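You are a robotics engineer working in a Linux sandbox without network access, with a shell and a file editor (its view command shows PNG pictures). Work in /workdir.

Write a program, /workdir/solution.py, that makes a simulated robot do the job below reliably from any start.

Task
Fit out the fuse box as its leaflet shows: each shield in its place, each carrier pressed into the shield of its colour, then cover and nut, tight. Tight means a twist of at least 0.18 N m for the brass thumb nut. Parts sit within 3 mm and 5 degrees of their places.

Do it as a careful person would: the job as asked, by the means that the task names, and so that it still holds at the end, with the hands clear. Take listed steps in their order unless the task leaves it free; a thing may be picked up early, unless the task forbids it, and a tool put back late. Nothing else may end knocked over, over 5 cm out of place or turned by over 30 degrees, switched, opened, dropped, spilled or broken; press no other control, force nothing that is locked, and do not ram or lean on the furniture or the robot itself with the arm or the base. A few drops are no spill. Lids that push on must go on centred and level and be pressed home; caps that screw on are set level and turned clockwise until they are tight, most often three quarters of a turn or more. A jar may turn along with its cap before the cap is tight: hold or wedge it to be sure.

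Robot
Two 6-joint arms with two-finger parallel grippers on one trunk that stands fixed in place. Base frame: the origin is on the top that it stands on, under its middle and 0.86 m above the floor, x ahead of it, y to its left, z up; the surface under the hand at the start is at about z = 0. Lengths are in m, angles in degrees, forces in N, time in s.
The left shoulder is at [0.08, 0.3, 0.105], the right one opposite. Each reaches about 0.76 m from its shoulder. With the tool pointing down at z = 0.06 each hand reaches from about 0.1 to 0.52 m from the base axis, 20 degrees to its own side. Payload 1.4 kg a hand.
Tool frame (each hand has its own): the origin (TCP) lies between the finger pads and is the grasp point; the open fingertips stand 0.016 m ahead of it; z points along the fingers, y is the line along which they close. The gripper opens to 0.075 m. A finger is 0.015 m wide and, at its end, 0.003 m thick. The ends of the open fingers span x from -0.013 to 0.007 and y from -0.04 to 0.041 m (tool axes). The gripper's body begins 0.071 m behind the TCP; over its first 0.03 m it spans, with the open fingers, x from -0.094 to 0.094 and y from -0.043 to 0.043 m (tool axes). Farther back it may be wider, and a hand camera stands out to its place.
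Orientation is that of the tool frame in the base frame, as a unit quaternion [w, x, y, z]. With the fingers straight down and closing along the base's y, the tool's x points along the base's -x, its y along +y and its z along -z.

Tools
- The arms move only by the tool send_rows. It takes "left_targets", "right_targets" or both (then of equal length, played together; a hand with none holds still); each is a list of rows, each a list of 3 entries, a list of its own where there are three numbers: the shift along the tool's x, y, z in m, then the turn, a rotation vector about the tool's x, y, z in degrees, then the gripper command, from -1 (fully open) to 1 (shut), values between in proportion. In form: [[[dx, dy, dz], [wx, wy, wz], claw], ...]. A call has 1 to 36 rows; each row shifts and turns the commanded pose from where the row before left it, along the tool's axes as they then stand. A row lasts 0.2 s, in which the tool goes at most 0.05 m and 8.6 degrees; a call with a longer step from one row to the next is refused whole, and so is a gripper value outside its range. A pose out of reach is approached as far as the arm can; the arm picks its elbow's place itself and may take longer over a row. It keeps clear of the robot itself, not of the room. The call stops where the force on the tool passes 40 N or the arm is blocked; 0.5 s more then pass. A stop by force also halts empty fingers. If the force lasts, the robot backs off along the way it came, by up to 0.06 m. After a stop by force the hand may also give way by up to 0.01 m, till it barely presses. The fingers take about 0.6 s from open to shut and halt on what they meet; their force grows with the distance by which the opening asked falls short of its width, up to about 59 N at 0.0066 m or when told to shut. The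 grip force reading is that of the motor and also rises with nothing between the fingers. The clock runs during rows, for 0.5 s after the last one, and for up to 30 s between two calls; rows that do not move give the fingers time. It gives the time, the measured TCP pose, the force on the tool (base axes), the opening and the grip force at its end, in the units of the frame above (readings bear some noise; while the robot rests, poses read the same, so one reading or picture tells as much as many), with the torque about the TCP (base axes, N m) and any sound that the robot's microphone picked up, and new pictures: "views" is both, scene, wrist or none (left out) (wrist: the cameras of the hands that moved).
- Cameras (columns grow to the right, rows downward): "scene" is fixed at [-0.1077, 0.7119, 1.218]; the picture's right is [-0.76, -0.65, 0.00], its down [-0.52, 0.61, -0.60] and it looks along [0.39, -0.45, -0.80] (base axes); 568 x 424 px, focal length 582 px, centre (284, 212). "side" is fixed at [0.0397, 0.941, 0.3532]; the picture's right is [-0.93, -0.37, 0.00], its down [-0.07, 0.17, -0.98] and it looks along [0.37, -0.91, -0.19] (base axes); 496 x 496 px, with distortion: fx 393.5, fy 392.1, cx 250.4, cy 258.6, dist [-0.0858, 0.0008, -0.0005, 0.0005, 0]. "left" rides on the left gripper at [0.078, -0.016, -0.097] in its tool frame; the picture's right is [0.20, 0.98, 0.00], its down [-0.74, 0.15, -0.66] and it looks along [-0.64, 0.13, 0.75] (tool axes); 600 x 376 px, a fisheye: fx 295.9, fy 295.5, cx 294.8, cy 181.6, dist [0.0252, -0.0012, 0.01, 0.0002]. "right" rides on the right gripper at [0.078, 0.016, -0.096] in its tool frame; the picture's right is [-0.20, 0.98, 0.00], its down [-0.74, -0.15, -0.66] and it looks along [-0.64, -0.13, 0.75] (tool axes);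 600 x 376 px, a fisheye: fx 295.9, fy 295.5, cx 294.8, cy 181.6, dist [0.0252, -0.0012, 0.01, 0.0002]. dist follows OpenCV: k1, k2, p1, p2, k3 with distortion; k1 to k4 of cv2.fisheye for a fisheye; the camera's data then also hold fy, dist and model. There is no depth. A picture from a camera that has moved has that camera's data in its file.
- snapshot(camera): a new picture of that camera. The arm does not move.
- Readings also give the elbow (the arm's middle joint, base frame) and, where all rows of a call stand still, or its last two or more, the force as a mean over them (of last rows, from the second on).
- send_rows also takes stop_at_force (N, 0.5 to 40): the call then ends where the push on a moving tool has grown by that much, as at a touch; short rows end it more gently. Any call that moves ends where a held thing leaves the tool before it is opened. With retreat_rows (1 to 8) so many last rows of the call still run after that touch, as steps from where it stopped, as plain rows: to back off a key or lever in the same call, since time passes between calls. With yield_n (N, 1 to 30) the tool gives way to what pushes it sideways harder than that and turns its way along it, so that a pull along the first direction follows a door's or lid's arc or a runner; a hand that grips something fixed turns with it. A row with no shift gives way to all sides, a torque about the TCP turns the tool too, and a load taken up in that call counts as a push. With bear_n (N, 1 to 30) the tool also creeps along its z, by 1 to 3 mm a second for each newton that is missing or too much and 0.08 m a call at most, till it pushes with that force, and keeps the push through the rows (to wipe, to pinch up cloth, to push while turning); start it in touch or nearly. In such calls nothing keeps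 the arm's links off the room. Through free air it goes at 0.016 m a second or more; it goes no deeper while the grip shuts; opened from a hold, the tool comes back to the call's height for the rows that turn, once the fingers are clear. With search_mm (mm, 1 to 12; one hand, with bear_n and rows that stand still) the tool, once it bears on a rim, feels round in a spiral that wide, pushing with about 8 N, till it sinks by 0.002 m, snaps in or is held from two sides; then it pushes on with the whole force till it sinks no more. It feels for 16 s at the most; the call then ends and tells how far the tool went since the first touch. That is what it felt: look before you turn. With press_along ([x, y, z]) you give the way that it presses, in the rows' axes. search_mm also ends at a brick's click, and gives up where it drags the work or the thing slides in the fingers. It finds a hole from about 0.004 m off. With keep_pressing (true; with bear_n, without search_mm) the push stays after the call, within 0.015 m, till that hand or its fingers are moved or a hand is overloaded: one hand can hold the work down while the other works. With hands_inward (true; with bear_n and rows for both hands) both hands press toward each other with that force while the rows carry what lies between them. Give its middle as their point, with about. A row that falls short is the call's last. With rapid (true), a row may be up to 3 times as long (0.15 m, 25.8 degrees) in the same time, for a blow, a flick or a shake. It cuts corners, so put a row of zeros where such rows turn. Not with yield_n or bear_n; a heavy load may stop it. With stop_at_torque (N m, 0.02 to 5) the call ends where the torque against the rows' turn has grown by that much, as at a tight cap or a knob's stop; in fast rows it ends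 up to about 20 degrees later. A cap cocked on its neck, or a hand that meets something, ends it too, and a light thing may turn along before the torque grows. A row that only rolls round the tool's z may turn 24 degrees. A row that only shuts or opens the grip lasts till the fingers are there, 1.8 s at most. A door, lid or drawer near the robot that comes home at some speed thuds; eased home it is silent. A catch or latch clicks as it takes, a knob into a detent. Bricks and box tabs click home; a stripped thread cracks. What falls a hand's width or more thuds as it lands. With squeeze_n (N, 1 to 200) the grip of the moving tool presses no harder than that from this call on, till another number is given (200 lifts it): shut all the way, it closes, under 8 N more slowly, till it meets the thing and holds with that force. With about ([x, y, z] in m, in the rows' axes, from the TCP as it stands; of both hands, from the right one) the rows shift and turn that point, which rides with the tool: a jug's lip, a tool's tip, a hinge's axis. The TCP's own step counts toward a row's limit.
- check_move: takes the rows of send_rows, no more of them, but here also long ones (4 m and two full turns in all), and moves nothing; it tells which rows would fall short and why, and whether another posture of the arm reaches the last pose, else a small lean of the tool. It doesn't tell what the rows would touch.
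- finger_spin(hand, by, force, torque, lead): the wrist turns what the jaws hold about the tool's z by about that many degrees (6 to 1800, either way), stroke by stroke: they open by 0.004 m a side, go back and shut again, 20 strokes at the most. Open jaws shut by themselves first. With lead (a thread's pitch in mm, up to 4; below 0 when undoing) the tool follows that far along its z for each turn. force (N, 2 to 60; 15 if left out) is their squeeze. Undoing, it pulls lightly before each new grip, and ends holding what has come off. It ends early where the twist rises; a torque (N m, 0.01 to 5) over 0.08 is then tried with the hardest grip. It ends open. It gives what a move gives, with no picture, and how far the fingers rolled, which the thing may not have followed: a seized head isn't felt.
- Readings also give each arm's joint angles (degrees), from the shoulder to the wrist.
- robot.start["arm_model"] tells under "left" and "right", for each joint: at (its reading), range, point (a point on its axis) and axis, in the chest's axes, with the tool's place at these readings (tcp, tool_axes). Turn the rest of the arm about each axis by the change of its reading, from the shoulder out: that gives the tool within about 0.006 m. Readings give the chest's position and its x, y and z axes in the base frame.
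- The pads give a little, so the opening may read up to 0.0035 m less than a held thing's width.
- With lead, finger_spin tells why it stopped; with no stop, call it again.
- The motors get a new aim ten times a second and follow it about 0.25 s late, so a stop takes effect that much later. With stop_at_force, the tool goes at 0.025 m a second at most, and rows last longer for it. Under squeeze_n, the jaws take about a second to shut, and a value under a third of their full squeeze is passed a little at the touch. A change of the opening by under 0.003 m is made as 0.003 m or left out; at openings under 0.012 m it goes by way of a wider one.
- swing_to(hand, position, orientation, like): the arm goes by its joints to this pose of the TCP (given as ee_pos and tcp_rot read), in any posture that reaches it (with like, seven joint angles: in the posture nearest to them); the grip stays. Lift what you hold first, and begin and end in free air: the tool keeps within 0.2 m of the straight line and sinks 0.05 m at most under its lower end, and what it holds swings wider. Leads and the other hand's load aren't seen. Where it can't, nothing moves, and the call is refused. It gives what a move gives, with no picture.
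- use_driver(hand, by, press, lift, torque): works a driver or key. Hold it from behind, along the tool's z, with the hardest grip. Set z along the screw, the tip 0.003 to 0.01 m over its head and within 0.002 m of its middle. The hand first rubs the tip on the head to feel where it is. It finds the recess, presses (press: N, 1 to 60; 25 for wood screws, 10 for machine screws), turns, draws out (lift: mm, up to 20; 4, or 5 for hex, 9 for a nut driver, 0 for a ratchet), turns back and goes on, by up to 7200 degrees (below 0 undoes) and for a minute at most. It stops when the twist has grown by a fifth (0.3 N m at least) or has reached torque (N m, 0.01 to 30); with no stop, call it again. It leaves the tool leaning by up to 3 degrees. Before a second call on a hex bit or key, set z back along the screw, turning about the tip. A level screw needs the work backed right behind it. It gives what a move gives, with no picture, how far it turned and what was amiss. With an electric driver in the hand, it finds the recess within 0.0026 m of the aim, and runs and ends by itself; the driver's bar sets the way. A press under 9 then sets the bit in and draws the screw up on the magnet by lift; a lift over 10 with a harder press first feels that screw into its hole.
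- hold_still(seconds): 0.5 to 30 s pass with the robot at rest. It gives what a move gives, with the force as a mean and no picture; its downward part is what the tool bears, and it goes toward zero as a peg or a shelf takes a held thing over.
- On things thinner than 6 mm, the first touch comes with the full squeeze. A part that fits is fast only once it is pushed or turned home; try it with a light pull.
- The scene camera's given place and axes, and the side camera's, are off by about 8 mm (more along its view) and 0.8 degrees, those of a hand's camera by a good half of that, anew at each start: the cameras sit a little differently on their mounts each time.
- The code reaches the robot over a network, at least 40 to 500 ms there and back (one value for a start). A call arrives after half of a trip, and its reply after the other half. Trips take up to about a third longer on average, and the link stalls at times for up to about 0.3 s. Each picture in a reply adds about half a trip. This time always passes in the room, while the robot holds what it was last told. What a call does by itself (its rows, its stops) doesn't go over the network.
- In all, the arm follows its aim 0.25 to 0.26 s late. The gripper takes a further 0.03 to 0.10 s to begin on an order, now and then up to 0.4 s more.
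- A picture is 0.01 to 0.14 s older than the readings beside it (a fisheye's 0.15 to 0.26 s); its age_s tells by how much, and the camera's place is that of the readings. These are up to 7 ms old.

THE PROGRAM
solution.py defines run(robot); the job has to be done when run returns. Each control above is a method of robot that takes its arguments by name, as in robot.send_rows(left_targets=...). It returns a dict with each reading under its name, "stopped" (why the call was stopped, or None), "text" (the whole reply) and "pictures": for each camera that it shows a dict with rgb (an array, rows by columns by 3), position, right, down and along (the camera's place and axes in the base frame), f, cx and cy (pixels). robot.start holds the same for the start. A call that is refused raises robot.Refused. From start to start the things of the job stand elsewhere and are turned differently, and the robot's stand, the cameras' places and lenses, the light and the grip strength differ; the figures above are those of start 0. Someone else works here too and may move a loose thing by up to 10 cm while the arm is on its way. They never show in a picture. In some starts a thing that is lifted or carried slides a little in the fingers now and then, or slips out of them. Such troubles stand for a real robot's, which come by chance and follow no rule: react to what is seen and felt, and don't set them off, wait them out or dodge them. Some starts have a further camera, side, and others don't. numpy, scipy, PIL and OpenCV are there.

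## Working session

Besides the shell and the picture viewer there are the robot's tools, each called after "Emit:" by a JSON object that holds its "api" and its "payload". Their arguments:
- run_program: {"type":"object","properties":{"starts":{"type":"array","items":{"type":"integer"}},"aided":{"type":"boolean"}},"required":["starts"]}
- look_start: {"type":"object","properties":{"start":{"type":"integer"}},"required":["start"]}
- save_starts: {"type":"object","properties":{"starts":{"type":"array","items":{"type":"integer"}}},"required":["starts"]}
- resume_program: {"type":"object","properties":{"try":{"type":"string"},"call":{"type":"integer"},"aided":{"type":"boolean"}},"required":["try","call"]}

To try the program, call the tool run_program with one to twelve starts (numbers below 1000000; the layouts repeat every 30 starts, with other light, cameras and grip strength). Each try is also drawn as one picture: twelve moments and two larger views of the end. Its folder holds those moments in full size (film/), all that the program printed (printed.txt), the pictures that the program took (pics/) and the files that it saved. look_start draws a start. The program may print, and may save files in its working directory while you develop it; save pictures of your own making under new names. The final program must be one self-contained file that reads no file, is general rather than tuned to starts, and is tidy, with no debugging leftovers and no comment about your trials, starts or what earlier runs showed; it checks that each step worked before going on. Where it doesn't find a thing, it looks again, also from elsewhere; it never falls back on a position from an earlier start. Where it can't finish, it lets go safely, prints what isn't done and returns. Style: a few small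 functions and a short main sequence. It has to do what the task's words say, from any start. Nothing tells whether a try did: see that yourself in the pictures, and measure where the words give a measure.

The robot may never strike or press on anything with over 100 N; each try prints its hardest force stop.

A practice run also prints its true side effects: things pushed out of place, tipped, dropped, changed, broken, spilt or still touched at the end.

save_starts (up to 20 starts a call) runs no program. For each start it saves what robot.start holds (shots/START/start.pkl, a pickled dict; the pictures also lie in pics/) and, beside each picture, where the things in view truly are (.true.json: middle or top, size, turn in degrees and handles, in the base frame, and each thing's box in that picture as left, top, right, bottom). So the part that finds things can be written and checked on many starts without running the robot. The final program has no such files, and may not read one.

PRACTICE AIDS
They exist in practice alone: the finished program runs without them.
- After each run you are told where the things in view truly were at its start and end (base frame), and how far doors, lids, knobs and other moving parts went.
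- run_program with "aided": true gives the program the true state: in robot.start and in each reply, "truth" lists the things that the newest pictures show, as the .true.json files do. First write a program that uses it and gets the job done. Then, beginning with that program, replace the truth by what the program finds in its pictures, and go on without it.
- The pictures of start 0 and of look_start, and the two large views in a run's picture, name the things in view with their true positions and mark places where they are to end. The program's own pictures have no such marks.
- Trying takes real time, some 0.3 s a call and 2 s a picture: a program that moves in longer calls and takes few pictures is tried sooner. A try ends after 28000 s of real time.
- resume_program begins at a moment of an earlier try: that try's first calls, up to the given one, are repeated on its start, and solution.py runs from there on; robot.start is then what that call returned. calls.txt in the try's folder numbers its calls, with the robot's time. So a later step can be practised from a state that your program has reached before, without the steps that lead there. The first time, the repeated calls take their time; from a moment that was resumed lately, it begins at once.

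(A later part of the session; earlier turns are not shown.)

Emit:
{"api": "run_program", "payload": {"starts": [1000,1001,1002,1003,1004,1005,1006,1007,1008,1009,1010,1011]}}

```text
start 1000: the program ran to its end; ended at 910 s after 489 calls; force stops 0; side effects: none; picture: runs/036_start1000/film.png
truly, at the start (base frame, m): fuse box base middle [0.259, 0.186, 0.044], turned -91.0 degrees; red fuse shield middle [0.28, -0.063, 0.01], turned -90.0 degrees; yellow fuse shield middle [0.208, -0.008, 0.01], turned -90.0 degrees; white fuse shield middle [0.352, -0.063, 0.01], turned -90.0 degrees; blue fuse shield middle [0.352, -0.008, 0.01], turned -90.0 degrees; red fuse shield middle [0.208, -0.063, 0.01], turned -90.0 degrees; white fuse shield middle [0.28, -0.008, 0.01], turned -90.0 degrees; fuse box cover middle [0.411, 0.219, 0.023], turned -92.0 degrees; red fuse carrier middle [0.286, -0.172, 0.029], turned -90.0 degrees; yellow fuse carrier middle [0.367, -0.227, 0.029], turned -90.0 degrees; white fuse carrier middle [0.207, -0.227, 0.029], turned -90.0 degrees; blue fuse carrier middle [0.206, -0.172, 0.029], turned -90.0 degrees; red fuse carrier middle [0.366, -0.172, 0.029], turned -90.0 degrees; white fuse carrier middle [0.287, -0.227, 0.029], turned -90.0 degrees; brass thumb nut middle [0.149, -0.2, 0.011], turned -90.0 degrees; carrier tray middle [0.261, -0.2, 0.013], turned -90.0 degrees
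truly, at the end (base frame, m): fuse box base middle [0.259, 0.186, 0.044], turned -91.0 degrees; red fuse shield middle [0.272, 0.126, 0.042], turned -90.0 degrees; yellow fuse shield middle [0.273, 0.246, 0.042], turned -90.0 degrees; white fuse shield middle [0.271, 0.094, 0.042], turned -91.0 degrees; blue fuse shield middle [0.272, 0.158, 0.042], turned -91.0 degrees; red fuse shield middle [0.273, 0.278, 0.042], turned -90.0 degrees; white fuse shield middle [0.273, 0.214, 0.042], turned -90.0 degrees; fuse box cover middle [0.411, 0.219, 0.023], turned -92.0 degrees; red fuse carrier middle [0.251, -0.066, 0.026], turned 58.0 degrees; yellow fuse carrier middle [0.273, 0.246, 0.051], turned -91.0 degrees; white fuse carrier middle [0.273, 0.214, 0.051], turned -91.0 degrees; blue fuse carrier middle [0.206, -0.172, 0.029], turned -90.0 degrees; red fuse carrier middle [0.37, -0.173, 0.029], turned -91.0 degrees; white fuse carrier middle [0.287, -0.227, 0.029], turned -90.0 degrees; brass thumb nut middle [0.15, -0.2, 0.011], turned -90.0 degrees; kitchen scale tare button middle [0.184, 0.385, 0.019], slid to -0.0 (shut 0.0, open 0.002)
truly, parts that move: kitchen scale tare button slides from 0 (shut) to 2 (open) mm: -0 at the start, -0 to -0 on the way, -0 at the end
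Trying again: the red carrier is no longer in the right hand.
Trying again: the red carrier lies where no hand can take it on from.
Trying again: the red carrier lies where no hand can take it on from.
Trying again: the red carrier lies where no hand can take it on from.
Trying again: the red carrier lies where no hand can take it on from.
Trying again: the red carrier lies where no hand can take it on from.
Stopped: the red carrier would not go into its place.
Not done: carrier 1, carrier 4, carrier 5, carrier 6, cover, nut.

start 1001: the program ran to its end; ended at 1168 s after 660 calls; force stops 0; side effects: none; picture: runs/036_start1001/film.png
truly, at the start (base frame, m): fuse box base middle [0.324, 0.136, 0.044], turned -93.0 degrees; red fuse shield middle [0.33, -0.113, 0.01], turned -90.0 degrees; yellow fuse shield middle [0.258, -0.058, 0.01], turned -90.0 degrees; white fuse shield middle [0.402, -0.113, 0.01], turned -90.0 degrees; blue fuse shield middle [0.402, -0.058, 0.01], turned -90.0 degrees; red fuse shield middle [0.258, -0.113, 0.01], turned -90.0 degrees; white fuse shield middle [0.33, -0.058, 0.01], turned -90.0 degrees; fuse box cover middle [0.467, 0.146, 0.023], turned -87.0 degrees; red fuse carrier middle [0.354, -0.22, 0.029], turned -88.0 degrees; yellow fuse carrier middle [0.436, -0.272, 0.029], turned -88.0 degrees; white fuse carrier middle [0.276, -0.277, 0.029], turned -88.0 degrees; blue fuse carrier middle [0.274, -0.222, 0.029], turned -88.0 degrees; red fuse carrier middle [0.434, -0.217, 0.029], turned -88.0 degrees; white fuse carrier middle [0.356, -0.275, 0.029], turned -88.0 degrees; brass thumb nut middle [0.218, -0.251, 0.011], turned -88.0 degrees; carrier tray middle [0.33, -0.248, 0.013],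 turned -88.0 degrees
truly, at the end (base frame, m): fuse box base middle [0.324, 0.136, 0.044], turned -93.0 degrees; red fuse shield middle [0.334, 0.075, 0.042], turned -93.0 degrees; yellow fuse shield middle [0.341, 0.195, 0.042], turned -93.0 degrees; white fuse shield middle [0.332, 0.043, 0.042], turned -93.0 degrees; blue fuse shield middle [0.336, 0.107, 0.042], turned -93.0 degrees; red fuse shield middle [0.342, 0.227, 0.042], turned -93.0 degrees; white fuse shield middle [0.339, 0.163, 0.042], turned -93.0 degrees; fuse box cover middle [0.338, 0.134, 0.059], turned -93.0 degrees; red fuse carrier middle [0.342, 0.227, 0.051], turned -93.0 degrees; yellow fuse carrier middle [0.341, 0.195, 0.051], turned -93.0 degrees; white fuse carrier middle [0.339, 0.163, 0.051], turned -93.0 degrees; blue fuse carrier middle [0.336, 0.107, 0.051], turned -93.0 degrees; red fuse carrier middle [0.334, 0.075, 0.051], turned -93.0 degrees; white fuse carrier middle [0.332, 0.043, 0.051], turned -93.0 degrees; brass thumb nut middle [0.337, 0.135, 0.088], turned -105.0 degrees; kitchen scale tare button middle [0.234, 0.335, 0.019], slid to -0.0 (shut 0.0, open 0.002)
truly, parts that move: kitchen scale tare button slides from 0 (shut) to 2 (open) mm: -0 at the start, -0 to -0 on the way, -0 at the end
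The fuse box is fitted out.

start 1002: the program ran to its end; ended at 1050 s after 635 calls; force stops 0; side effects: none; picture: runs/036_start1002/film.png
truly, at the start (base frame, m): fuse box base middle [0.267, 0.187, 0.044], turned -88.0 degrees; red fuse shield middle [0.28, -0.063, 0.01], turned -90.0 degrees; yellow fuse shield middle [0.208, -0.008, 0.01], turned -90.0 degrees; white fuse shield middle [0.352, -0.063, 0.01], turned -90.0 degrees; blue fuse shield middle [0.352, -0.008, 0.01], turned -90.0 degrees; red fuse shield middle [0.208, -0.063, 0.01], turned -90.0 degrees; white fuse shield middle [0.28, -0.008, 0.01], turned -90.0 degrees; fuse box cover middle [0.406, 0.204, 0.023], turned -91.0 degrees; red fuse carrier middle [0.303, -0.178, 0.029], turned -89.0 degrees; yellow fuse carrier middle [0.384, -0.232, 0.029], turned -89.0 degrees; white fuse carrier middle [0.224, -0.233, 0.029], turned -89.0 degrees; blue fuse carrier middle [0.223, -0.178, 0.029], turned -89.0 degrees; red fuse carrier middle [0.383, -0.177, 0.029], turned -89.0 degrees; white fuse carrier middle [0.304, -0.233, 0.029], turned -89.0 degrees; brass thumb nut middle [0.166, -0.207, 0.011], turned -89.0 degrees; carrier tray middle [0.278, -0.205, 0.013], turned -89.0 degrees
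truly, at the end (base frame, m): fuse box base middle [0.267, 0.187, 0.044], turned -88.0 degrees; red fuse shield middle [0.283, 0.128, 0.042], turned -87.0 degrees; yellow fuse shield middle [0.278, 0.248, 0.042], turned -88.0 degrees; white fuse shield middle [0.284, 0.096, 0.042], turned -88.0 degrees; blue fuse shield middle [0.282, 0.16, 0.042], turned -87.0 degrees; red fuse shield middle [0.277, 0.279, 0.042], turned -88.0 degrees; white fuse shield middle [0.28, 0.216, 0.042], turned -88.0 degrees; fuse box cover middle [0.281, 0.186, 0.059], turned -88.0 degrees; red fuse carrier middle [0.277, 0.28, 0.051], turned -88.0 degrees; yellow fuse carrier middle [0.278, 0.248, 0.051], turned -88.0 degrees; white fuse carrier middle [0.28, 0.216, 0.051], turned -88.0 degrees; blue fuse carrier middle [0.282, 0.16, 0.051], turned -88.0 degrees; red fuse carrier middle [0.283, 0.128, 0.051], turned -88.0 degrees; white fuse carrier middle [0.285, 0.096, 0.051], turned -88.0 degrees; brass thumb nut middle [0.28, 0.188, 0.088], turned -101.0 degrees; kitchen scale tare button middle [0.184, 0.385, 0.019], slid to -0.0 (shut 0.0, open 0.002)
truly, parts that move: kitchen scale tare button slides from 0 (shut) to 2 (open) mm: -0 at the start, -0 to -0 on the way, -0 at the end
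The fuse box is fitted out.

start 1003: the program ran to its end; ended at 1187 s after 601 calls; force stops 1, the hardest at 49 N; side effects: none; picture: runs/036_start1003/film.png
truly, at the start (base frame, m): fuse box base middle [0.211, 0.193, 0.044], turned -93.0 degrees; red fuse shield middle [0.28, -0.063, 0.01], turned -90.0 degrees; yellow fuse shield middle [0.208, -0.008, 0.01], turned -90.0 degrees; white fuse shield middle [0.352, -0.063, 0.01], turned -90.0 degrees; blue fuse shield middle [0.352, -0.008, 0.01], turned -90.0 degrees; red fuse shield middle [0.208, -0.063, 0.01], turned -90.0 degrees; white fuse shield middle [0.28, -0.008, 0.01], turned -90.0 degrees; fuse box cover middle [0.413, 0.21, 0.023], turned -89.0 degrees; red fuse carrier middle [0.31, -0.182, 0.029], turned -89.0 degrees; yellow fuse carrier middle [0.391, -0.235, 0.029], turned -89.0 degrees; white fuse carrier middle [0.231, -0.238, 0.029], turned -89.0 degrees; blue fuse carrier middle [0.23, -0.183, 0.029], turned -89.0 degrees; red fuse carrier middle [0.39, -0.18, 0.029], turned -89.0 degrees; white fuse carrier middle [0.311, -0.237, 0.029], turned -89.0 degrees; brass thumb nut middle [0.173, -0.211, 0.011], turned -89.0 degrees; carrier tray middle [0.285, -0.209, 0.013], turned -89.0 degrees
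truly, at the end (base frame, m): fuse box base middle [0.282, 0.197, 0.044], turned -93.0 degrees; red fuse shield middle [0.292, 0.137, 0.042], turned -93.0 degrees; yellow fuse shield middle [0.298, 0.257, 0.042], turned -93.0 degrees; white fuse shield middle [0.291, 0.105, 0.042], turned -93.0 degrees; blue fuse shield middle [0.294, 0.169, 0.042], turned -93.0 degrees; red fuse shield middle [0.3, 0.289, 0.042], turned -93.0 degrees; white fuse shield middle [0.296, 0.225, 0.042], turned -93.0 degrees; fuse box cover middle [0.413, 0.21, 0.023], turned -89.0 degrees; red fuse carrier middle [0.299, 0.289, 0.051], turned -93.0 degrees; yellow fuse carrier middle [0.298, 0.257, 0.051], turned -93.0 degrees; white fuse carrier middle [0.296, 0.225, 0.051], turned -93.0 degrees; blue fuse carrier middle [0.29, 0.105, 0.051], turned -93.0 degrees; red fuse carrier middle [0.292, 0.137, 0.052], turned -93.0 degrees; white fuse carrier middle [0.311, -0.237, 0.029], turned -89.0 degrees; brass thumb nut middle [0.173, -0.211, 0.011], turned -89.0 degrees; kitchen scale tare button middle [0.184, 0.385, 0.019], slid to -0.0 (shut 0.0, open 0.002)
truly, parts that move: kitchen scale tare button slides from 0 (shut) to 2 (open) mm: -0 at the start, -0 to -0 on the way, -0 at the end
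Trying again: the white shield is no longer in the left hand.
Trying again: the yellow carrier is caught on an edge.
Trying again: the yellow carrier is caught on an edge.
Trying again: the red carrier is caught on an edge.
Trying again: the red carrier is caught on an edge.
Trying again: the blue carrier is caught on an edge.
Trying again: the blue carrier is not where it should be.
Trying again: the blue carrier is not where it should be.
Trying again: the blue shield is not where it should be.
Trying again: the blue shield is not where it should be.
Trying again: the blue shield is not where it should be.
Trying again: the blue shield is not where it should be.
Trying again: the blue shield is not where it should be.
Stopped: the blue carrier would not go into its place.
Not done: carrier 4, carrier 6, cover, nut.

start 1004: the program ran to its end; ended at 1224 s after 684 calls; force stops 0; side effects: none; picture: runs/036_start1004/film.png
truly, at the start (base frame, m): fuse box base middle [0.245, 0.145, 0.044], turned -96.0 degrees; red fuse shield middle [0.28, -0.113, 0.01], turned -90.0 degrees; yellow fuse shield middle [0.208, -0.058, 0.01], turned -90.0 degrees; white fuse shield middle [0.352, -0.113, 0.01], turned -90.0 degrees; blue fuse shield middle [0.352, -0.058, 0.01], turned -90.0 degrees; red fuse shield middle [0.208, -0.113, 0.01], turned -90.0 degrees; white fuse shield middle [0.28, -0.058, 0.01], turned -90.0 degrees; fuse box cover middle [0.42, 0.158, 0.023], turned -85.0 degrees; red fuse carrier middle [0.318, -0.224, 0.029], turned -90.0 degrees; yellow fuse carrier middle [0.397, -0.279, 0.029], turned -90.0 degrees; white fuse carrier middle [0.237, -0.278, 0.029], turned -90.0 degrees; blue fuse carrier middle [0.238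, -0.223, 0.029], turned -90.0 degrees; red fuse carrier middle [0.398, -0.224, 0.029], turned -90.0 degrees; white fuse carrier middle [0.317, -0.279, 0.029], turned -90.0 degrees; brass thumb nut middle [0.181, -0.25, 0.011], turned -90.0 degrees; carrier tray middle [0.293, -0.251, 0.013], turned -90.0 degrees
truly, at the end (base frame, m): fuse box base middle [0.244, 0.144, 0.044], turned -96.0 degrees; red fuse shield middle [0.251, 0.083, 0.042], turned -96.0 degrees; yellow fuse shield middle [0.264, 0.202, 0.042], turned -96.0 degrees; white fuse shield middle [0.248, 0.051, 0.042], turned -96.0 degrees; blue fuse shield middle [0.255, 0.115, 0.042], turned -96.0 degrees; red fuse shield middle [0.267, 0.234, 0.042], turned -96.0 degrees; white fuse shield middle [0.26, 0.17, 0.042], turned -96.0 degrees; fuse box cover middle [0.257, 0.142, 0.059], turned -96.0 degrees; red fuse carrier middle [0.267, 0.234, 0.051], turned -96.0 degrees; yellow fuse carrier middle [0.263, 0.202, 0.051], turned -96.0 degrees; white fuse carrier middle [0.261, 0.17, 0.051], turned -96.0 degrees; blue fuse carrier middle [0.255, 0.114, 0.051], turned -96.0 degrees; red fuse carrier middle [0.251, 0.083, 0.051], turned -96.0 degrees; white fuse carrier middle [0.248, 0.051, 0.051], turned -96.0 degrees; brass thumb nut middle [0.258, 0.142, 0.088], turned -109.0 degrees; kitchen scale tare button middle [0.184, 0.335, 0.019], slid to -0.0 (shut 0.0, open 0.002)
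truly, parts that move: kitchen scale tare button slides from 0 (shut) to 2 (open) mm: -0 at the start, -0 to -0 on the way, -0 at the end
Trying again: the yellow carrier is no longer in the left hand.
Trying again: the red carrier is not where it should be.
The fuse box is fitted out.

start 1005: the program ran to its end; ended at 1197 s after 648 calls; force stops 0; side effects: none; picture: runs/036_start1005/film.png
truly, at the start (base frame, m): fuse box base middle [0.222, 0.185, 0.044], turned -89.0 degrees; red fuse shield middle [0.28, -0.063, 0.01], turned -90.0 degrees; yellow fuse shield middle [0.208, -0.008, 0.01], turned -90.0 degrees; white fuse shield middle [0.352, -0.063, 0.01], turned -90.0 degrees; blue fuse shield middle [0.352, -0.008, 0.01], turned -90.0 degrees; red fuse shield middle [0.208, -0.063, 0.01], turned -90.0 degrees; white fuse shield middle [0.28, -0.008, 0.01], turned -90.0 degrees; fuse box cover middle [0.415, 0.219, 0.023], turned -86.0 degrees; red fuse carrier middle [0.308, -0.181, 0.029], turned -91.0 degrees; yellow fuse carrier middle [0.387, -0.237, 0.029], turned -91.0 degrees; white fuse carrier middle [0.227, -0.234, 0.029], turned -91.0 degrees; blue fuse carrier middle [0.228, -0.179, 0.029], turned -91.0 degrees; red fuse carrier middle [0.388, -0.182, 0.029], turned -91.0 degrees; white fuse carrier middle [0.307, -0.236, 0.029], turned -91.0 degrees; brass thumb nut middle [0.17, -0.206, 0.011], turned -91.0 degrees; carrier tray middle [0.282, -0.208, 0.013], turned -91.0 degrees
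truly, at the end (base frame, m): fuse box base middle [0.221, 0.184, 0.044], turned -89.0 degrees; red fuse shield middle [0.235, 0.125, 0.042], turned -89.0 degrees; yellow fuse shield middle [0.234, 0.244, 0.042], turned -89.0 degrees; white fuse shield middle [0.236, 0.092, 0.042], turned -90.0 degrees; blue fuse shield middle [0.235, 0.156, 0.042], turned -89.0 degrees; red fuse shield middle [0.234, 0.277, 0.042], turned -89.0 degrees; white fuse shield middle [0.235, 0.212, 0.042], turned -90.0 degrees; fuse box cover middle [0.234, 0.184, 0.059], turned -89.0 degrees; red fuse carrier middle [0.234, 0.276, 0.051], turned -89.0 degrees; yellow fuse carrier middle [0.234, 0.244, 0.051], turned -89.0 degrees; white fuse carrier middle [0.235, 0.212, 0.051], turned -89.0 degrees; blue fuse carrier middle [0.235, 0.156, 0.051], turned -89.0 degrees; red fuse carrier middle [0.235, 0.124, 0.051], turned -89.0 degrees; white fuse carrier middle [0.236, 0.092, 0.051], turned -89.0 degrees; brass thumb nut middle [0.235, 0.184, 0.088], turned -102.0 degrees; kitchen scale tare button middle [0.184, 0.385, 0.019], slid to -0.0 (shut 0.0, open 0.002)
truly, parts that move: kitchen scale tare button slides from 0 (shut) to 2 (open) mm: -0 at the start, -0 to -0 on the way, -0 at the end
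Trying again: the yellow shield is not where it should be.
The fuse box is fitted out.

start 1006: the program ran to its end; ended at 1147 s after 655 calls; force stops 0; side effects: none; picture: runs/036_start1006/film.png
truly, at the start (base frame, m): fuse box base middle [0.209, 0.195, 0.044], turned -87.0 degrees; red fuse shield middle [0.28, -0.063, 0.01], turned -90.0 degrees; yellow fuse shield middle [0.208, -0.008, 0.01], turned -90.0 degrees; white fuse shield middle [0.352, -0.063, 0.01], turned -90.0 degrees; blue fuse shield middle [0.352, -0.008, 0.01], turned -90.0 degrees; red fuse shield middle [0.208, -0.063, 0.01], turned -90.0 degrees; white fuse shield middle [0.28, -0.008, 0.01], turned -90.0 degrees; fuse box cover middle [0.395, 0.185, 0.023], turned -90.0 degrees; red fuse carrier middle [0.329, -0.175, 0.029], turned -86.0 degrees; yellow fuse carrier middle [0.413, -0.225, 0.029], turned -86.0 degrees; white fuse carrier middle [0.253, -0.236, 0.029], turned -86.0 degrees; blue fuse carrier middle [0.25, -0.181, 0.029], turned -86.0 degrees; red fuse carrier middle [0.409, -0.17, 0.029], turned -86.0 degrees; white fuse carrier middle [0.333, -0.23, 0.029], turned -86.0 degrees; brass thumb nut middle [0.195, -0.213, 0.011], turned -86.0 degrees; carrier tray middle [0.306, -0.205, 0.013], turned -86.0 degrees
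truly, at the end (base frame, m): fuse box base middle [0.207, 0.192, 0.044], turned -87.0 degrees; red fuse shield middle [0.224, 0.133, 0.042], turned -87.0 degrees; yellow fuse shield middle [0.218, 0.253, 0.042], turned -87.0 degrees; white fuse shield middle [0.226, 0.101, 0.042], turned -88.0 degrees; blue fuse shield middle [0.222, 0.165, 0.042], turned -88.0 degrees; red fuse shield middle [0.215, 0.285, 0.042], turned -87.0 degrees; white fuse shield middle [0.219, 0.221, 0.042], turned -87.0 degrees; fuse box cover middle [0.221, 0.194, 0.059], turned -87.0 degrees; red fuse carrier middle [0.216, 0.285, 0.051], turned -87.0 degrees; yellow fuse carrier middle [0.218, 0.253, 0.051], turned -87.0 degrees; white fuse carrier middle [0.219, 0.221, 0.051], turned -87.0 degrees; blue fuse carrier middle [0.222, 0.165, 0.051], turned -87.0 degrees; red fuse carrier middle [0.224, 0.133, 0.051], turned -87.0 degrees; white fuse carrier middle [0.225, 0.101, 0.051], turned -87.0 degrees; brass thumb nut middle [0.221, 0.193, 0.088], turned -100.0 degrees; kitchen scale tare button middle [0.184, 0.385, 0.019], slid to -0.0 (shut 0.0, open 0.002)
truly, parts that move: kitchen scale tare button slides from 0 (shut) to 2 (open) mm: -0 at the start, -0 to -0 on the way, -0 at the end
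Trying again: the nut is no longer in the right hand.
The fuse box is fitted out.

start 1007: the program ran to its end; ended at 1043 s after 678 calls; force stops 0; side effects: none; picture: runs/036_start1007/film.png
truly, at the start (base frame, m): fuse box base middle [0.259, 0.194, 0.044], turned -83.0 degrees; red fuse shield middle [0.28, -0.063, 0.01], turned -90.0 degrees; yellow fuse shield middle [0.208, -0.008, 0.01], turned -90.0 degrees; white fuse shield middle [0.352, -0.063, 0.01], turned -90.0 degrees; blue fuse shield middle [0.352, -0.008, 0.01], turned -90.0 degrees; red fuse shield middle [0.208, -0.063, 0.01], turned -90.0 degrees; white fuse shield middle [0.28, -0.008, 0.01], turned -90.0 degrees; fuse box cover middle [0.395, 0.185, 0.023], turned -90.0 degrees; red fuse carrier middle [0.309, -0.178, 0.029], turned -87.0 degrees; yellow fuse carrier middle [0.391, -0.229, 0.029], turned -87.0 degrees; white fuse carrier middle [0.232, -0.238, 0.029], turned -87.0 degrees; blue fuse carrier middle [0.229, -0.183, 0.029], turned -87.0 degrees; red fuse carrier middle [0.388, -0.174, 0.029], turned -87.0 degrees; white fuse carrier middle [0.312, -0.233, 0.029], turned -87.0 degrees; brass thumb nut middle [0.173, -0.213, 0.011], turned -87.0 degrees; carrier tray middle [0.285, -0.207, 0.013], turned -87.0 degrees
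truly, at the end (base frame, m): fuse box base middle [0.259, 0.194, 0.044], turned -83.0 degrees; red fuse shield middle [0.28, 0.136, 0.042], turned -83.0 degrees; yellow fuse shield middle [0.265, 0.255, 0.042], turned -83.0 degrees; white fuse shield middle [0.284, 0.104, 0.042], turned -83.0 degrees; blue fuse shield middle [0.276, 0.168, 0.042], turned -82.0 degrees; red fuse shield middle [0.261, 0.287, 0.042], turned -83.0 degrees; white fuse shield middle [0.269, 0.223, 0.042], turned -83.0 degrees; fuse box cover middle [0.272, 0.195, 0.059], turned -83.0 degrees; red fuse carrier middle [0.261, 0.287, 0.051], turned -83.0 degrees; yellow fuse carrier middle [0.265, 0.255, 0.051], turned -83.0 degrees; white fuse carrier middle [0.269, 0.223, 0.051], turned -83.0 degrees; blue fuse carrier middle [0.275, 0.168, 0.051], turned -83.0 degrees; red fuse carrier middle [0.28, 0.136, 0.051], turned -83.0 degrees; white fuse carrier middle [0.283, 0.104, 0.051], turned -83.0 degrees; brass thumb nut middle [0.272, 0.196, 0.088], turned -98.0 degrees; kitchen scale tare button middle [0.184, 0.385, 0.019], slid to -0.0 (shut 0.0, open 0.002)
truly, parts that move: kitchen scale tare button slides from 0 (shut) to 2 (open) mm: -0 at the start, -0 to -0 on the way, -0 at the end
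Trying again: the blue shield is not where it should be.
Trying again: the white carrier is caught on an edge.
The fuse box is fitted out.

start 1008: the program ran to its end; ended at 1010 s after 662 calls; force stops 0; side effects: none; picture: runs/036_start1008/film.png
truly, at the start (base frame, m): fuse box base middle [0.25, 0.191, 0.044], turned -81.0 degrees; red fuse shield middle [0.28, -0.063, 0.01], turned -90.0 degrees; yellow fuse shield middle [0.208, -0.008, 0.01], turned -90.0 degrees; white fuse shield middle [0.352, -0.063, 0.01], turned -90.0 degrees; blue fuse shield middle [0.352, -0.008, 0.01], turned -90.0 degrees; red fuse shield middle [0.208, -0.063, 0.01], turned -90.0 degrees; white fuse shield middle [0.28, -0.008, 0.01], turned -90.0 degrees; fuse box cover middle [0.399, 0.185, 0.023], turned -90.0 degrees; red fuse carrier middle [0.328, -0.18, 0.029], turned -93.0 degrees; yellow fuse carrier middle [0.405, -0.239, 0.029], turned -93.0 degrees; white fuse carrier middle [0.245, -0.231, 0.029], turned -93.0 degrees; blue fuse carrier middle [0.248, -0.176, 0.029], turned -93.0 degrees; red fuse carrier middle [0.408, -0.184, 0.029], turned -93.0 degrees; white fuse carrier middle [0.325, -0.235, 0.029], turned -93.0 degrees; brass thumb nut middle [0.19, -0.2, 0.011], turned -93.0 degrees; carrier tray middle [0.301, -0.206, 0.013], turned -93.0 degrees
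truly, at the end (base frame, m): fuse box base middle [0.186, 0.206, 0.044], turned -82.0 degrees; red fuse shield middle [0.207, 0.149, 0.042], turned -83.0 degrees; yellow fuse shield middle [0.192, 0.267, 0.042], turned -83.0 degrees; white fuse shield middle [0.212, 0.117, 0.042], turned -82.0 degrees; blue fuse shield middle [0.203, 0.18, 0.042], turned -82.0 degrees; red fuse shield middle [0.187, 0.299, 0.042], turned -83.0 degrees; white fuse shield middle [0.196, 0.236, 0.042], turned -82.0 degrees; fuse box cover middle [0.199, 0.208, 0.059], turned -83.0 degrees; red fuse carrier middle [0.187, 0.299, 0.051], turned -82.0 degrees; yellow fuse carrier middle [0.192, 0.268, 0.051], turned -82.0 degrees; white fuse carrier middle [0.196, 0.236, 0.051], turned -82.0 degrees; blue fuse carrier middle [0.204, 0.18, 0.051], turned -82.0 degrees; red fuse carrier middle [0.207, 0.149, 0.051], turned -82.0 degrees; white fuse carrier middle [0.212, 0.117, 0.051], turned -82.0 degrees; brass thumb nut middle [0.2, 0.208, 0.088], turned -96.0 degrees; kitchen scale tare button middle [0.184, 0.385, 0.019], slid to -0.0 (shut 0.0, open 0.002)
truly, parts that move: kitchen scale tare button slides from 0 (shut) to 2 (open) mm: -0 at the start, -0 to -0 on the way, -0 at the end
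Trying again: the red carrier is caught on an edge.
Trying again: the white carrier is caught on an edge.
The fuse box is fitted out.

start 1009: the program ran to its end; ended at 1219 s after 662 calls; force stops 0; side effects: none; picture: runs/036_start1009/film.png
truly, at the start (base frame, m): fuse box base middle [0.199, 0.139, 0.044], turned -83.0 degrees; red fuse shield middle [0.28, -0.113, 0.01], turned -90.0 degrees; yellow fuse shield middle [0.208, -0.058, 0.01], turned -90.0 degrees; white fuse shield middle [0.352, -0.113, 0.01], turned -90.0 degrees; blue fuse shield middle [0.352, -0.058, 0.01], turned -90.0 degrees; red fuse shield middle [0.208, -0.113, 0.01], turned -90.0 degrees; white fuse shield middle [0.28, -0.058, 0.01], turned -90.0 degrees; fuse box cover middle [0.395, 0.135, 0.023], turned -90.0 degrees; red fuse carrier middle [0.29, -0.223, 0.029], turned -89.0 degrees; yellow fuse carrier middle [0.371, -0.276, 0.029], turned -89.0 degrees; white fuse carrier middle [0.211, -0.28, 0.029], turned -89.0 degrees; blue fuse carrier middle [0.21, -0.225, 0.029], turned -89.0 degrees; red fuse carrier middle [0.37, -0.221, 0.029], turned -89.0 degrees; white fuse carrier middle [0.291, -0.278, 0.029], turned -89.0 degrees; brass thumb nut middle [0.153, -0.254, 0.011], turned -89.0 degrees; nail brush middle [0.47, 0.41, 0.018], turned 100.0 degrees
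truly, at the end (base frame, m): fuse box base middle [0.197, 0.136, 0.044], turned -83.0 degrees; red fuse shield middle [0.217, 0.078, 0.042], turned -84.0 degrees; yellow fuse shield middle [0.204, 0.197, 0.042], turned -83.0 degrees; white fuse shield middle [0.222, 0.046, 0.042], turned -84.0 degrees; blue fuse shield middle [0.214, 0.11, 0.042], turned -84.0 degrees; red fuse shield middle [0.2, 0.229, 0.042], turned -83.0 degrees; white fuse shield middle [0.208, 0.165, 0.042], turned -84.0 degrees; fuse box cover middle [0.211, 0.136, 0.059], turned -84.0 degrees; red fuse carrier middle [0.2, 0.229, 0.051], turned -83.0 degrees; yellow fuse carrier middle [0.204, 0.197, 0.051], turned -83.0 degrees; white fuse carrier middle [0.208, 0.166, 0.051], turned -83.0 degrees; blue fuse carrier middle [0.214, 0.11, 0.051], turned -83.0 degrees; red fuse carrier middle [0.217, 0.078, 0.051], turned -83.0 degrees; white fuse carrier middle [0.222, 0.046, 0.051], turned -83.0 degrees; brass thumb nut middle [0.211, 0.138, 0.088], turned -96.0 degrees; kitchen scale middle [0.27, 0.39, 0.009], turned -90.0 degrees
truly, parts that move: peg jaw turns from 0 (shut) to 17 (open) degrees: -0 at the start, -0 to -0 on the way, -0 at the end; kitchen scale tare button slides from 0 (shut) to 2 (open) mm: -0 at the start, -0 to -0 on the way, -0 at the end
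Trying again: the red shield is not where it should be.
The fuse box is fitted out.

start 1010: the program ran to its end; ended at 1034 s after 655 calls; force stops 0; side effects: none; picture: runs/036_start1010/film.png
truly, at the start (base frame, m): fuse box base middle [0.213, 0.189, 0.044], turned -94.0 degrees; red fuse shield middle [0.28, -0.063, 0.01], turned -90.0 degrees; yellow fuse shield middle [0.208, -0.008, 0.01], turned -90.0 degrees; white fuse shield middle [0.352, -0.063, 0.01], turned -90.0 degrees; blue fuse shield middle [0.352, -0.008, 0.01], turned -90.0 degrees; red fuse shield middle [0.208, -0.063, 0.01], turned -90.0 degrees; white fuse shield middle [0.28, -0.008, 0.01], turned -90.0 degrees; fuse box cover middle [0.413, 0.208, 0.023], turned -94.0 degrees; red fuse carrier middle [0.334, -0.17, 0.029], turned -89.0 degrees; yellow fuse carrier middle [0.416, -0.223, 0.029], turned -89.0 degrees; white fuse carrier middle [0.256, -0.227, 0.029], turned -89.0 degrees; blue fuse carrier middle [0.254, -0.172, 0.029], turned -89.0 degrees; red fuse carrier middle [0.414, -0.168, 0.029], turned -89.0 degrees; white fuse carrier middle [0.336, -0.225, 0.029], turned -89.0 degrees; brass thumb nut middle [0.198, -0.201, 0.011], turned -89.0 degrees; carrier tray middle [0.31, -0.198, 0.013], turned -89.0 degrees
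truly, at the end (base frame, m): fuse box base middle [0.212, 0.188, 0.044], turned -95.0 degrees; red fuse shield middle [0.22, 0.128, 0.042], turned -95.0 degrees; yellow fuse shield middle [0.23, 0.247, 0.042], turned -95.0 degrees; white fuse shield middle [0.218, 0.096, 0.042], turned -95.0 degrees; blue fuse shield middle [0.223, 0.16, 0.042], turned -95.0 degrees; red fuse shield middle [0.233, 0.279, 0.042], turned -95.0 degrees; white fuse shield middle [0.228, 0.215, 0.042], turned -95.0 degrees; fuse box cover middle [0.226, 0.187, 0.059], turned -95.0 degrees; red fuse carrier middle [0.233, 0.279, 0.051], turned -95.0 degrees; yellow fuse carrier middle [0.23, 0.247, 0.051], turned -95.0 degrees; white fuse carrier middle [0.228, 0.215, 0.051], turned -95.0 degrees; blue fuse carrier middle [0.223, 0.159, 0.051], turned -95.0 degrees; red fuse carrier middle [0.22, 0.127, 0.051], turned -95.0 degrees; white fuse carrier middle [0.218, 0.095, 0.051], turned -95.0 degrees; brass thumb nut middle [0.225, 0.187, 0.088], turned -108.0 degrees; kitchen scale tare button middle [0.184, 0.385, 0.019], slid to -0.0 (shut 0.0, open 0.002)
truly, parts that move: kitchen scale tare button slides from 0 (shut) to 2 (open) mm: -0 at the start, -0 to -0 on the way, -0 at the end; peg jaw turns from 0 (shut) to 17 (open) degrees: -0 at the start, -0 to -0 on the way, -0 at the end
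Trying again: the red shield is not where it should be.
The fuse box is fitted out.

start 1011: the program ran to its end; ended at 206 s after 95 calls; force stops 0; side effects: none; picture: runs/036_start1011/film.png
truly, at the start (base frame, m): fuse box base middle [0.241, 0.192, 0.044], turned -100.0 degrees; red fuse shield middle [0.28, -0.063, 0.01], turned -90.0 degrees; yellow fuse shield middle [0.208, -0.008, 0.01], turned -90.0 degrees; white fuse shield middle [0.352, -0.063, 0.01], turned -90.0 degrees; blue fuse shield middle [0.352, -0.008, 0.01], turned -90.0 degrees; red fuse shield middle [0.208, -0.063, 0.01], turned -90.0 degrees; white fuse shield middle [0.28, -0.008, 0.01], turned -90.0 degrees; fuse box cover middle [0.412, 0.201, 0.023], turned -98.0 degrees; red fuse carrier middle [0.332, -0.178, 0.029], turned -87.0 degrees; yellow fuse carrier middle [0.415, -0.228, 0.029], turned -87.0 degrees; white fuse carrier middle [0.255, -0.237, 0.029], turned -87.0 degrees; blue fuse carrier middle [0.252, -0.182, 0.029], turned -87.0 degrees; red fuse carrier middle [0.412, -0.173, 0.029], turned -87.0 degrees; white fuse carrier middle [0.335, -0.233, 0.029], turned -87.0 degrees; brass thumb nut middle [0.196, -0.213, 0.011], turned -87.0 degrees; carrier tray middle [0.308, -0.206, 0.013], turned -87.0 degrees
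truly, at the end (base frame, m): fuse box base middle [0.241, 0.192, 0.044], turned -100.0 degrees; red fuse shield middle [0.28, -0.063, 0.01], turned -90.0 degrees; yellow fuse shield middle [0.208, -0.008, 0.01], turned -90.0 degrees; white fuse shield middle [0.352, -0.063, 0.01], turned -90.0 degrees; blue fuse shield middle [0.352, -0.008, 0.01], turned -90.0 degrees; red fuse shield middle [0.209, -0.061, 0.01], turned -90.0 degrees; white fuse shield middle [0.28, -0.008, 0.01], turned -90.0 degrees; fuse box cover middle [0.412, 0.201, 0.023], turned -98.0 degrees; red fuse carrier middle [0.332, -0.178, 0.029], turned -87.0 degrees; yellow fuse carrier middle [0.415, -0.228, 0.029], turned -87.0 degrees; white fuse carrier middle [0.255, -0.237, 0.029], turned -87.0 degrees; blue fuse carrier middle [0.252, -0.182, 0.029], turned -87.0 degrees; red fuse carrier middle [0.412, -0.173, 0.029], turned -87.0 degrees; white fuse carrier middle [0.335, -0.233, 0.029], turned -87.0 degrees; brass thumb nut middle [0.196, -0.213, 0.011], turned -87.0 degrees; kitchen scale tare button middle [0.184, 0.385, 0.019], slid to -0.0 (shut 0.0, open 0.002)
truly, parts that move: kitchen scale tare button slides from 0 (shut) to 2 (open) mm: -0 at the start, -0 to -0 on the way, -0 at the end
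Trying again: the red shield is not where it should be.
Trying again: the base is not where it should be.
Trying again: the base is not where it should be.
Trying again: the base is not where it should be.
Trying again: the base is not where it should be.
Trying again: the base is not where it should be.
Stopped: the red shield would not go into its place.
Not done: shield 1, shield 2, shield 3, shield 4, shield 5, shield 6, carrier 1, carrier 2, carrier 3, carrier 4, carrier 5, carrier 6, cover, nut.
```

```bash
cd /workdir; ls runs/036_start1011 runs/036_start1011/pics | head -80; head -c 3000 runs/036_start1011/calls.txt
```

```text
runs/036_start1011:
calls.txt
film
film.png
pics
printed.txt
solution.py

runs/036_start1011/pics:
000_left.json
000_left.png
000_right.json
000_right.png
000_scene.json
000_scene.png
000_side.json
000_side.png
002_left.json
002_left.png
004_left.json
004_left.png
007_left.json
007_left.png
010_left.json
010_left.png
012_left.json
012_left.png
015_left.json
015_left.png
017_left.json
017_left.png
020_right.json
020_right.png
022_right.json
022_right.png
025_right.json
025_right.png
027_right.json
027_right.png
030_right.json
030_right.png
032_right.json
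032_right.png
035_right.json
035_right.png
037_right.json
037_right.png
040_right.json
040_right.png
044_left.json
044_left.png
048_right.json
048_right.png
051_right.json
051_right.png
054_right.json
054_right.png
056_right.json
056_right.png
060_left.json
060_left.png
064_left.json
064_left.png
073_left.json
073_left.png
075_left.json
075_left.png
080_left.json
080_left.png
082_left.json
082_left.png
087_left.json
087_left.png
089_left.json
089_left.png
094_left.json
094_left.png
096_left.json
096_left.png
101_left.json
1 1.8 s send_rows
2 2.5 s send_rows
3 4.5 s send_rows
4 5.3 s send_rows
5 7.1 s send_rows
6 7.8 s send_rows
7 11.2 s send_rows
8 12.0 s send_rows
9 14.2 s send_rows
10 15.0 s send_rows
11 18.0 s send_rows
12 18.7 s send_rows
13 21.5 s send_rows
14 22.3 s send_rows
15 24.3 s send_rows
16 25.0 s send_rows
17 28.4 s send_rows
18 29.2 s send_rows
19 31.2 s send_rows
20 31.9 s send_rows
21 35.0 s send_rows
22 35.7 s send_rows
23 39.1 s send_rows
24 39.9 s send_rows
25 41.7 s send_rows
26 42.4 s send_rows
27 44.6 s send_rows
28 45.4 s send_rows
29 47.8 s send_rows
30 48.5 s send_rows
31 51.1 s send_rows
32 51.9 s send_rows
33 84.5 s send_rows
34 88.4 s send_rows
35 89.2 s send_rows
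36 93.6 s send_rows
37 96.6 s send_rows
38 97.4 s send_rows
39 102.2 s send_rows
40 103.0 s send_rows
41 108.6 s send_rows
42 109.3 s send_rows
43 113.3 s send_rows
44 114.1 s send_rows
45 125.6 s send_rows
46 130.4 s send_rows
47 131.1 s send_rows
48 131.9 s send_rows
49 132.7 s send_rows
50 133.5 s send_rows
51 134.3 s send_rows
52 135.0 s send_rows
53 135.8 s send_rows
54 137.2 s send_rows
55 138.5 s send_rows
56 139.3 s swing_to
57 143.4 s send_rows
58 144.2 s send_rows
59 147.3 s send_rows
60 148.1 s send_rows
61 150.0 s send_rows
62 150.7 s swing_to
63 153.9 s send_rows
64 154.7 s send_rows
65 157.8 s send_rows
66 158.5 s send_rows
67 160.4 s send_rows
68 161.2 s swing_to
69 164.4 s send_rows
70 165.1 s send_rows
71 168.2 s send_rows
72 169.0 s send_rows
73 170.9 s send_rows
74 171.7 s swing_to
75 174.9 s send_rows
76 175.6 s send_rows
77 178.8 s send_rows
78 179.5 s send_rows
79 181.5 s send_rows
80 182.2 s swing_to
81 185.4 s send_rows
82 186.2 s send_rows
83 187.9 s send_rows
84 188.6 s swing_to
85 192.4 s send_rows
86 193.2 s send_rows
87 194.5 s send_rows
88 195.2 s send_rows
89 196.0 s send_rows
90 196.7 s send_rows
91 198.1 s send_rows
92 199.2 s send_rows
93 200.6 s send_rows
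94 201.4 s swing_to
95 205.8 s send_rows
```

View /workdir/runs/036_start1011/film.png

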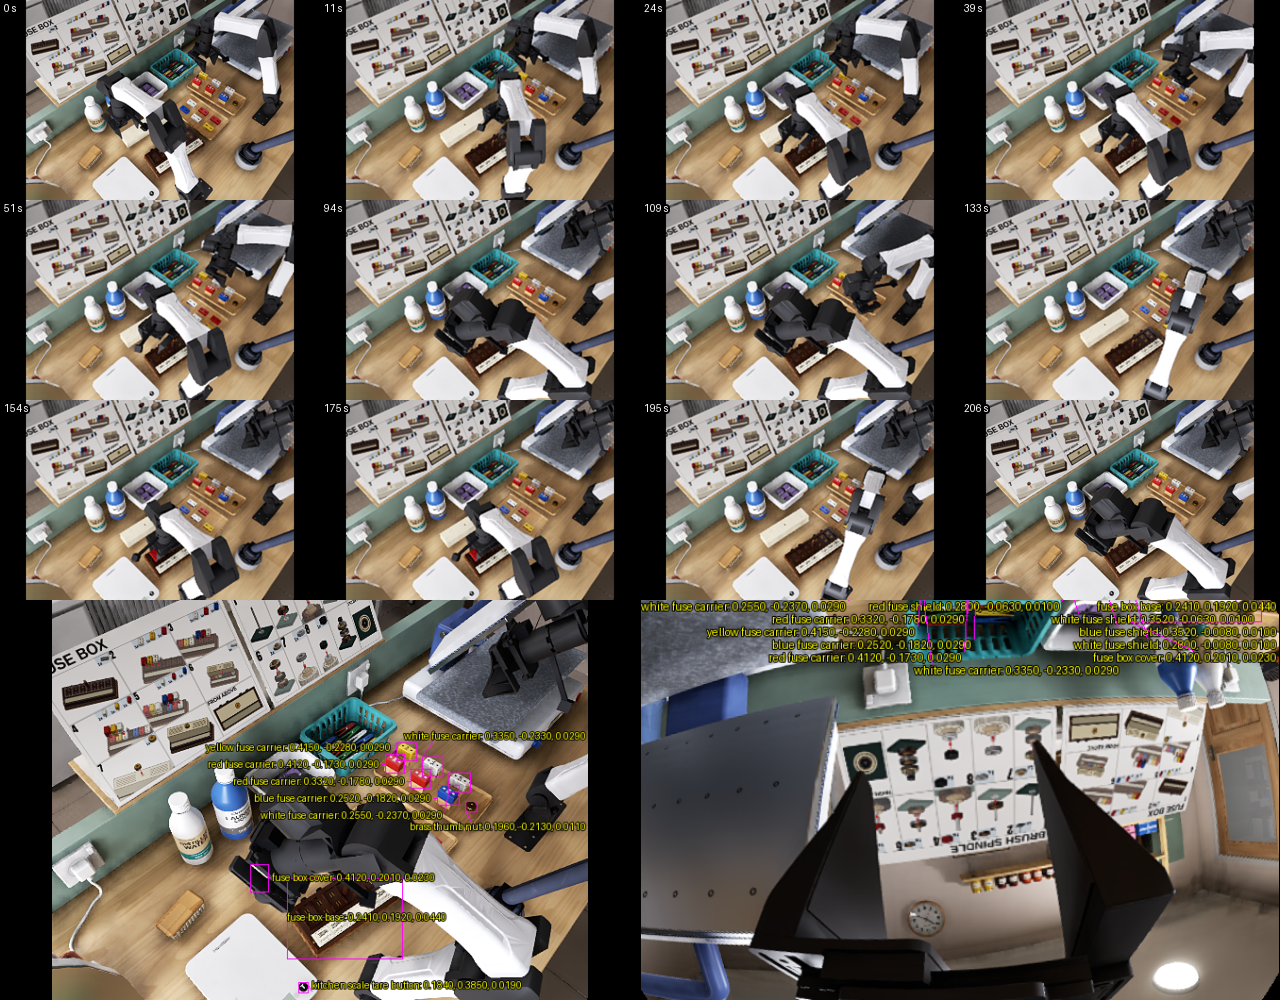

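```bash
cd /workdir; cat dev/mont.py | head -20; cat runs/036_start1011/pics/073_left.json; ls runs/036_start1011/pics/*.png | tail -22 | xargs -n1 basename | tr '\n' ' '; cd runs/036_start1011/pics; python /workdir/dev/mont.py /tmp/m.png 1 3 002_left.png 004_left.png 007_left.png 010_left.png 012_left.png 015_left.png 017_left.png 040_right.png 044_left.png 060_left.png 073_left.png 075_left.png
```

```text
import sys,cv2,numpy as np
# mont.py out scale cols files...
out,s,c=sys.argv[1],float(sys.argv[2]),int(sys.argv[3])
ims=[]
for f in sys.argv[4:]:
    a=cv2.imread(f); a=cv2.resize(a,None,fx=s,fy=s,interpolation=cv2.INTER_CUBIC if s>1 else cv2.INTER_AREA)
    cv2.putText(a,f.split('/')[-1][:-4],(5,a.shape[0]-8),0,0.5,(0,255,0),1); ims.append(a)
H=max(a.shape[0] for a in ims);W=max(a.shape[1] for a in ims)
S=np.zeros((-(-len(ims)//c)*H,c*W,3),np.uint8)
for k,a in enumerate(ims): S[k//c*H:k//c*H+a.shape[0],k%c*W:k%c*W+a.shape[1]]=a
cv2.imwrite(out,S)
{"position": [0.2513, 0.3622, 0.1726], "right": [0.9926, 0.1213, 0.0056], "down": [0.0839, -0.7186, 0.6902], "along": [0.0878, -0.6846, -0.7236], "f": 295.9, "cx": 294.8, "cy": 181.6, "fy": 295.5, "dist": [0.0252, -0.0012, 0.01, 0.0002], "model": "fisheye", "age_s": 0.195}030_right.png 032_right.png 035_right.png 037_right.png 040_right.png 044_left.png 048_right.png 051_right.png 054_right.png 056_right.png 060_left.png 064_left.png 073_left.png 075_left.png 080_left.png 082_left.png 087_left.png 089_left.png 094_left.png 096_left.png 101_left.png 105_left.png 
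```

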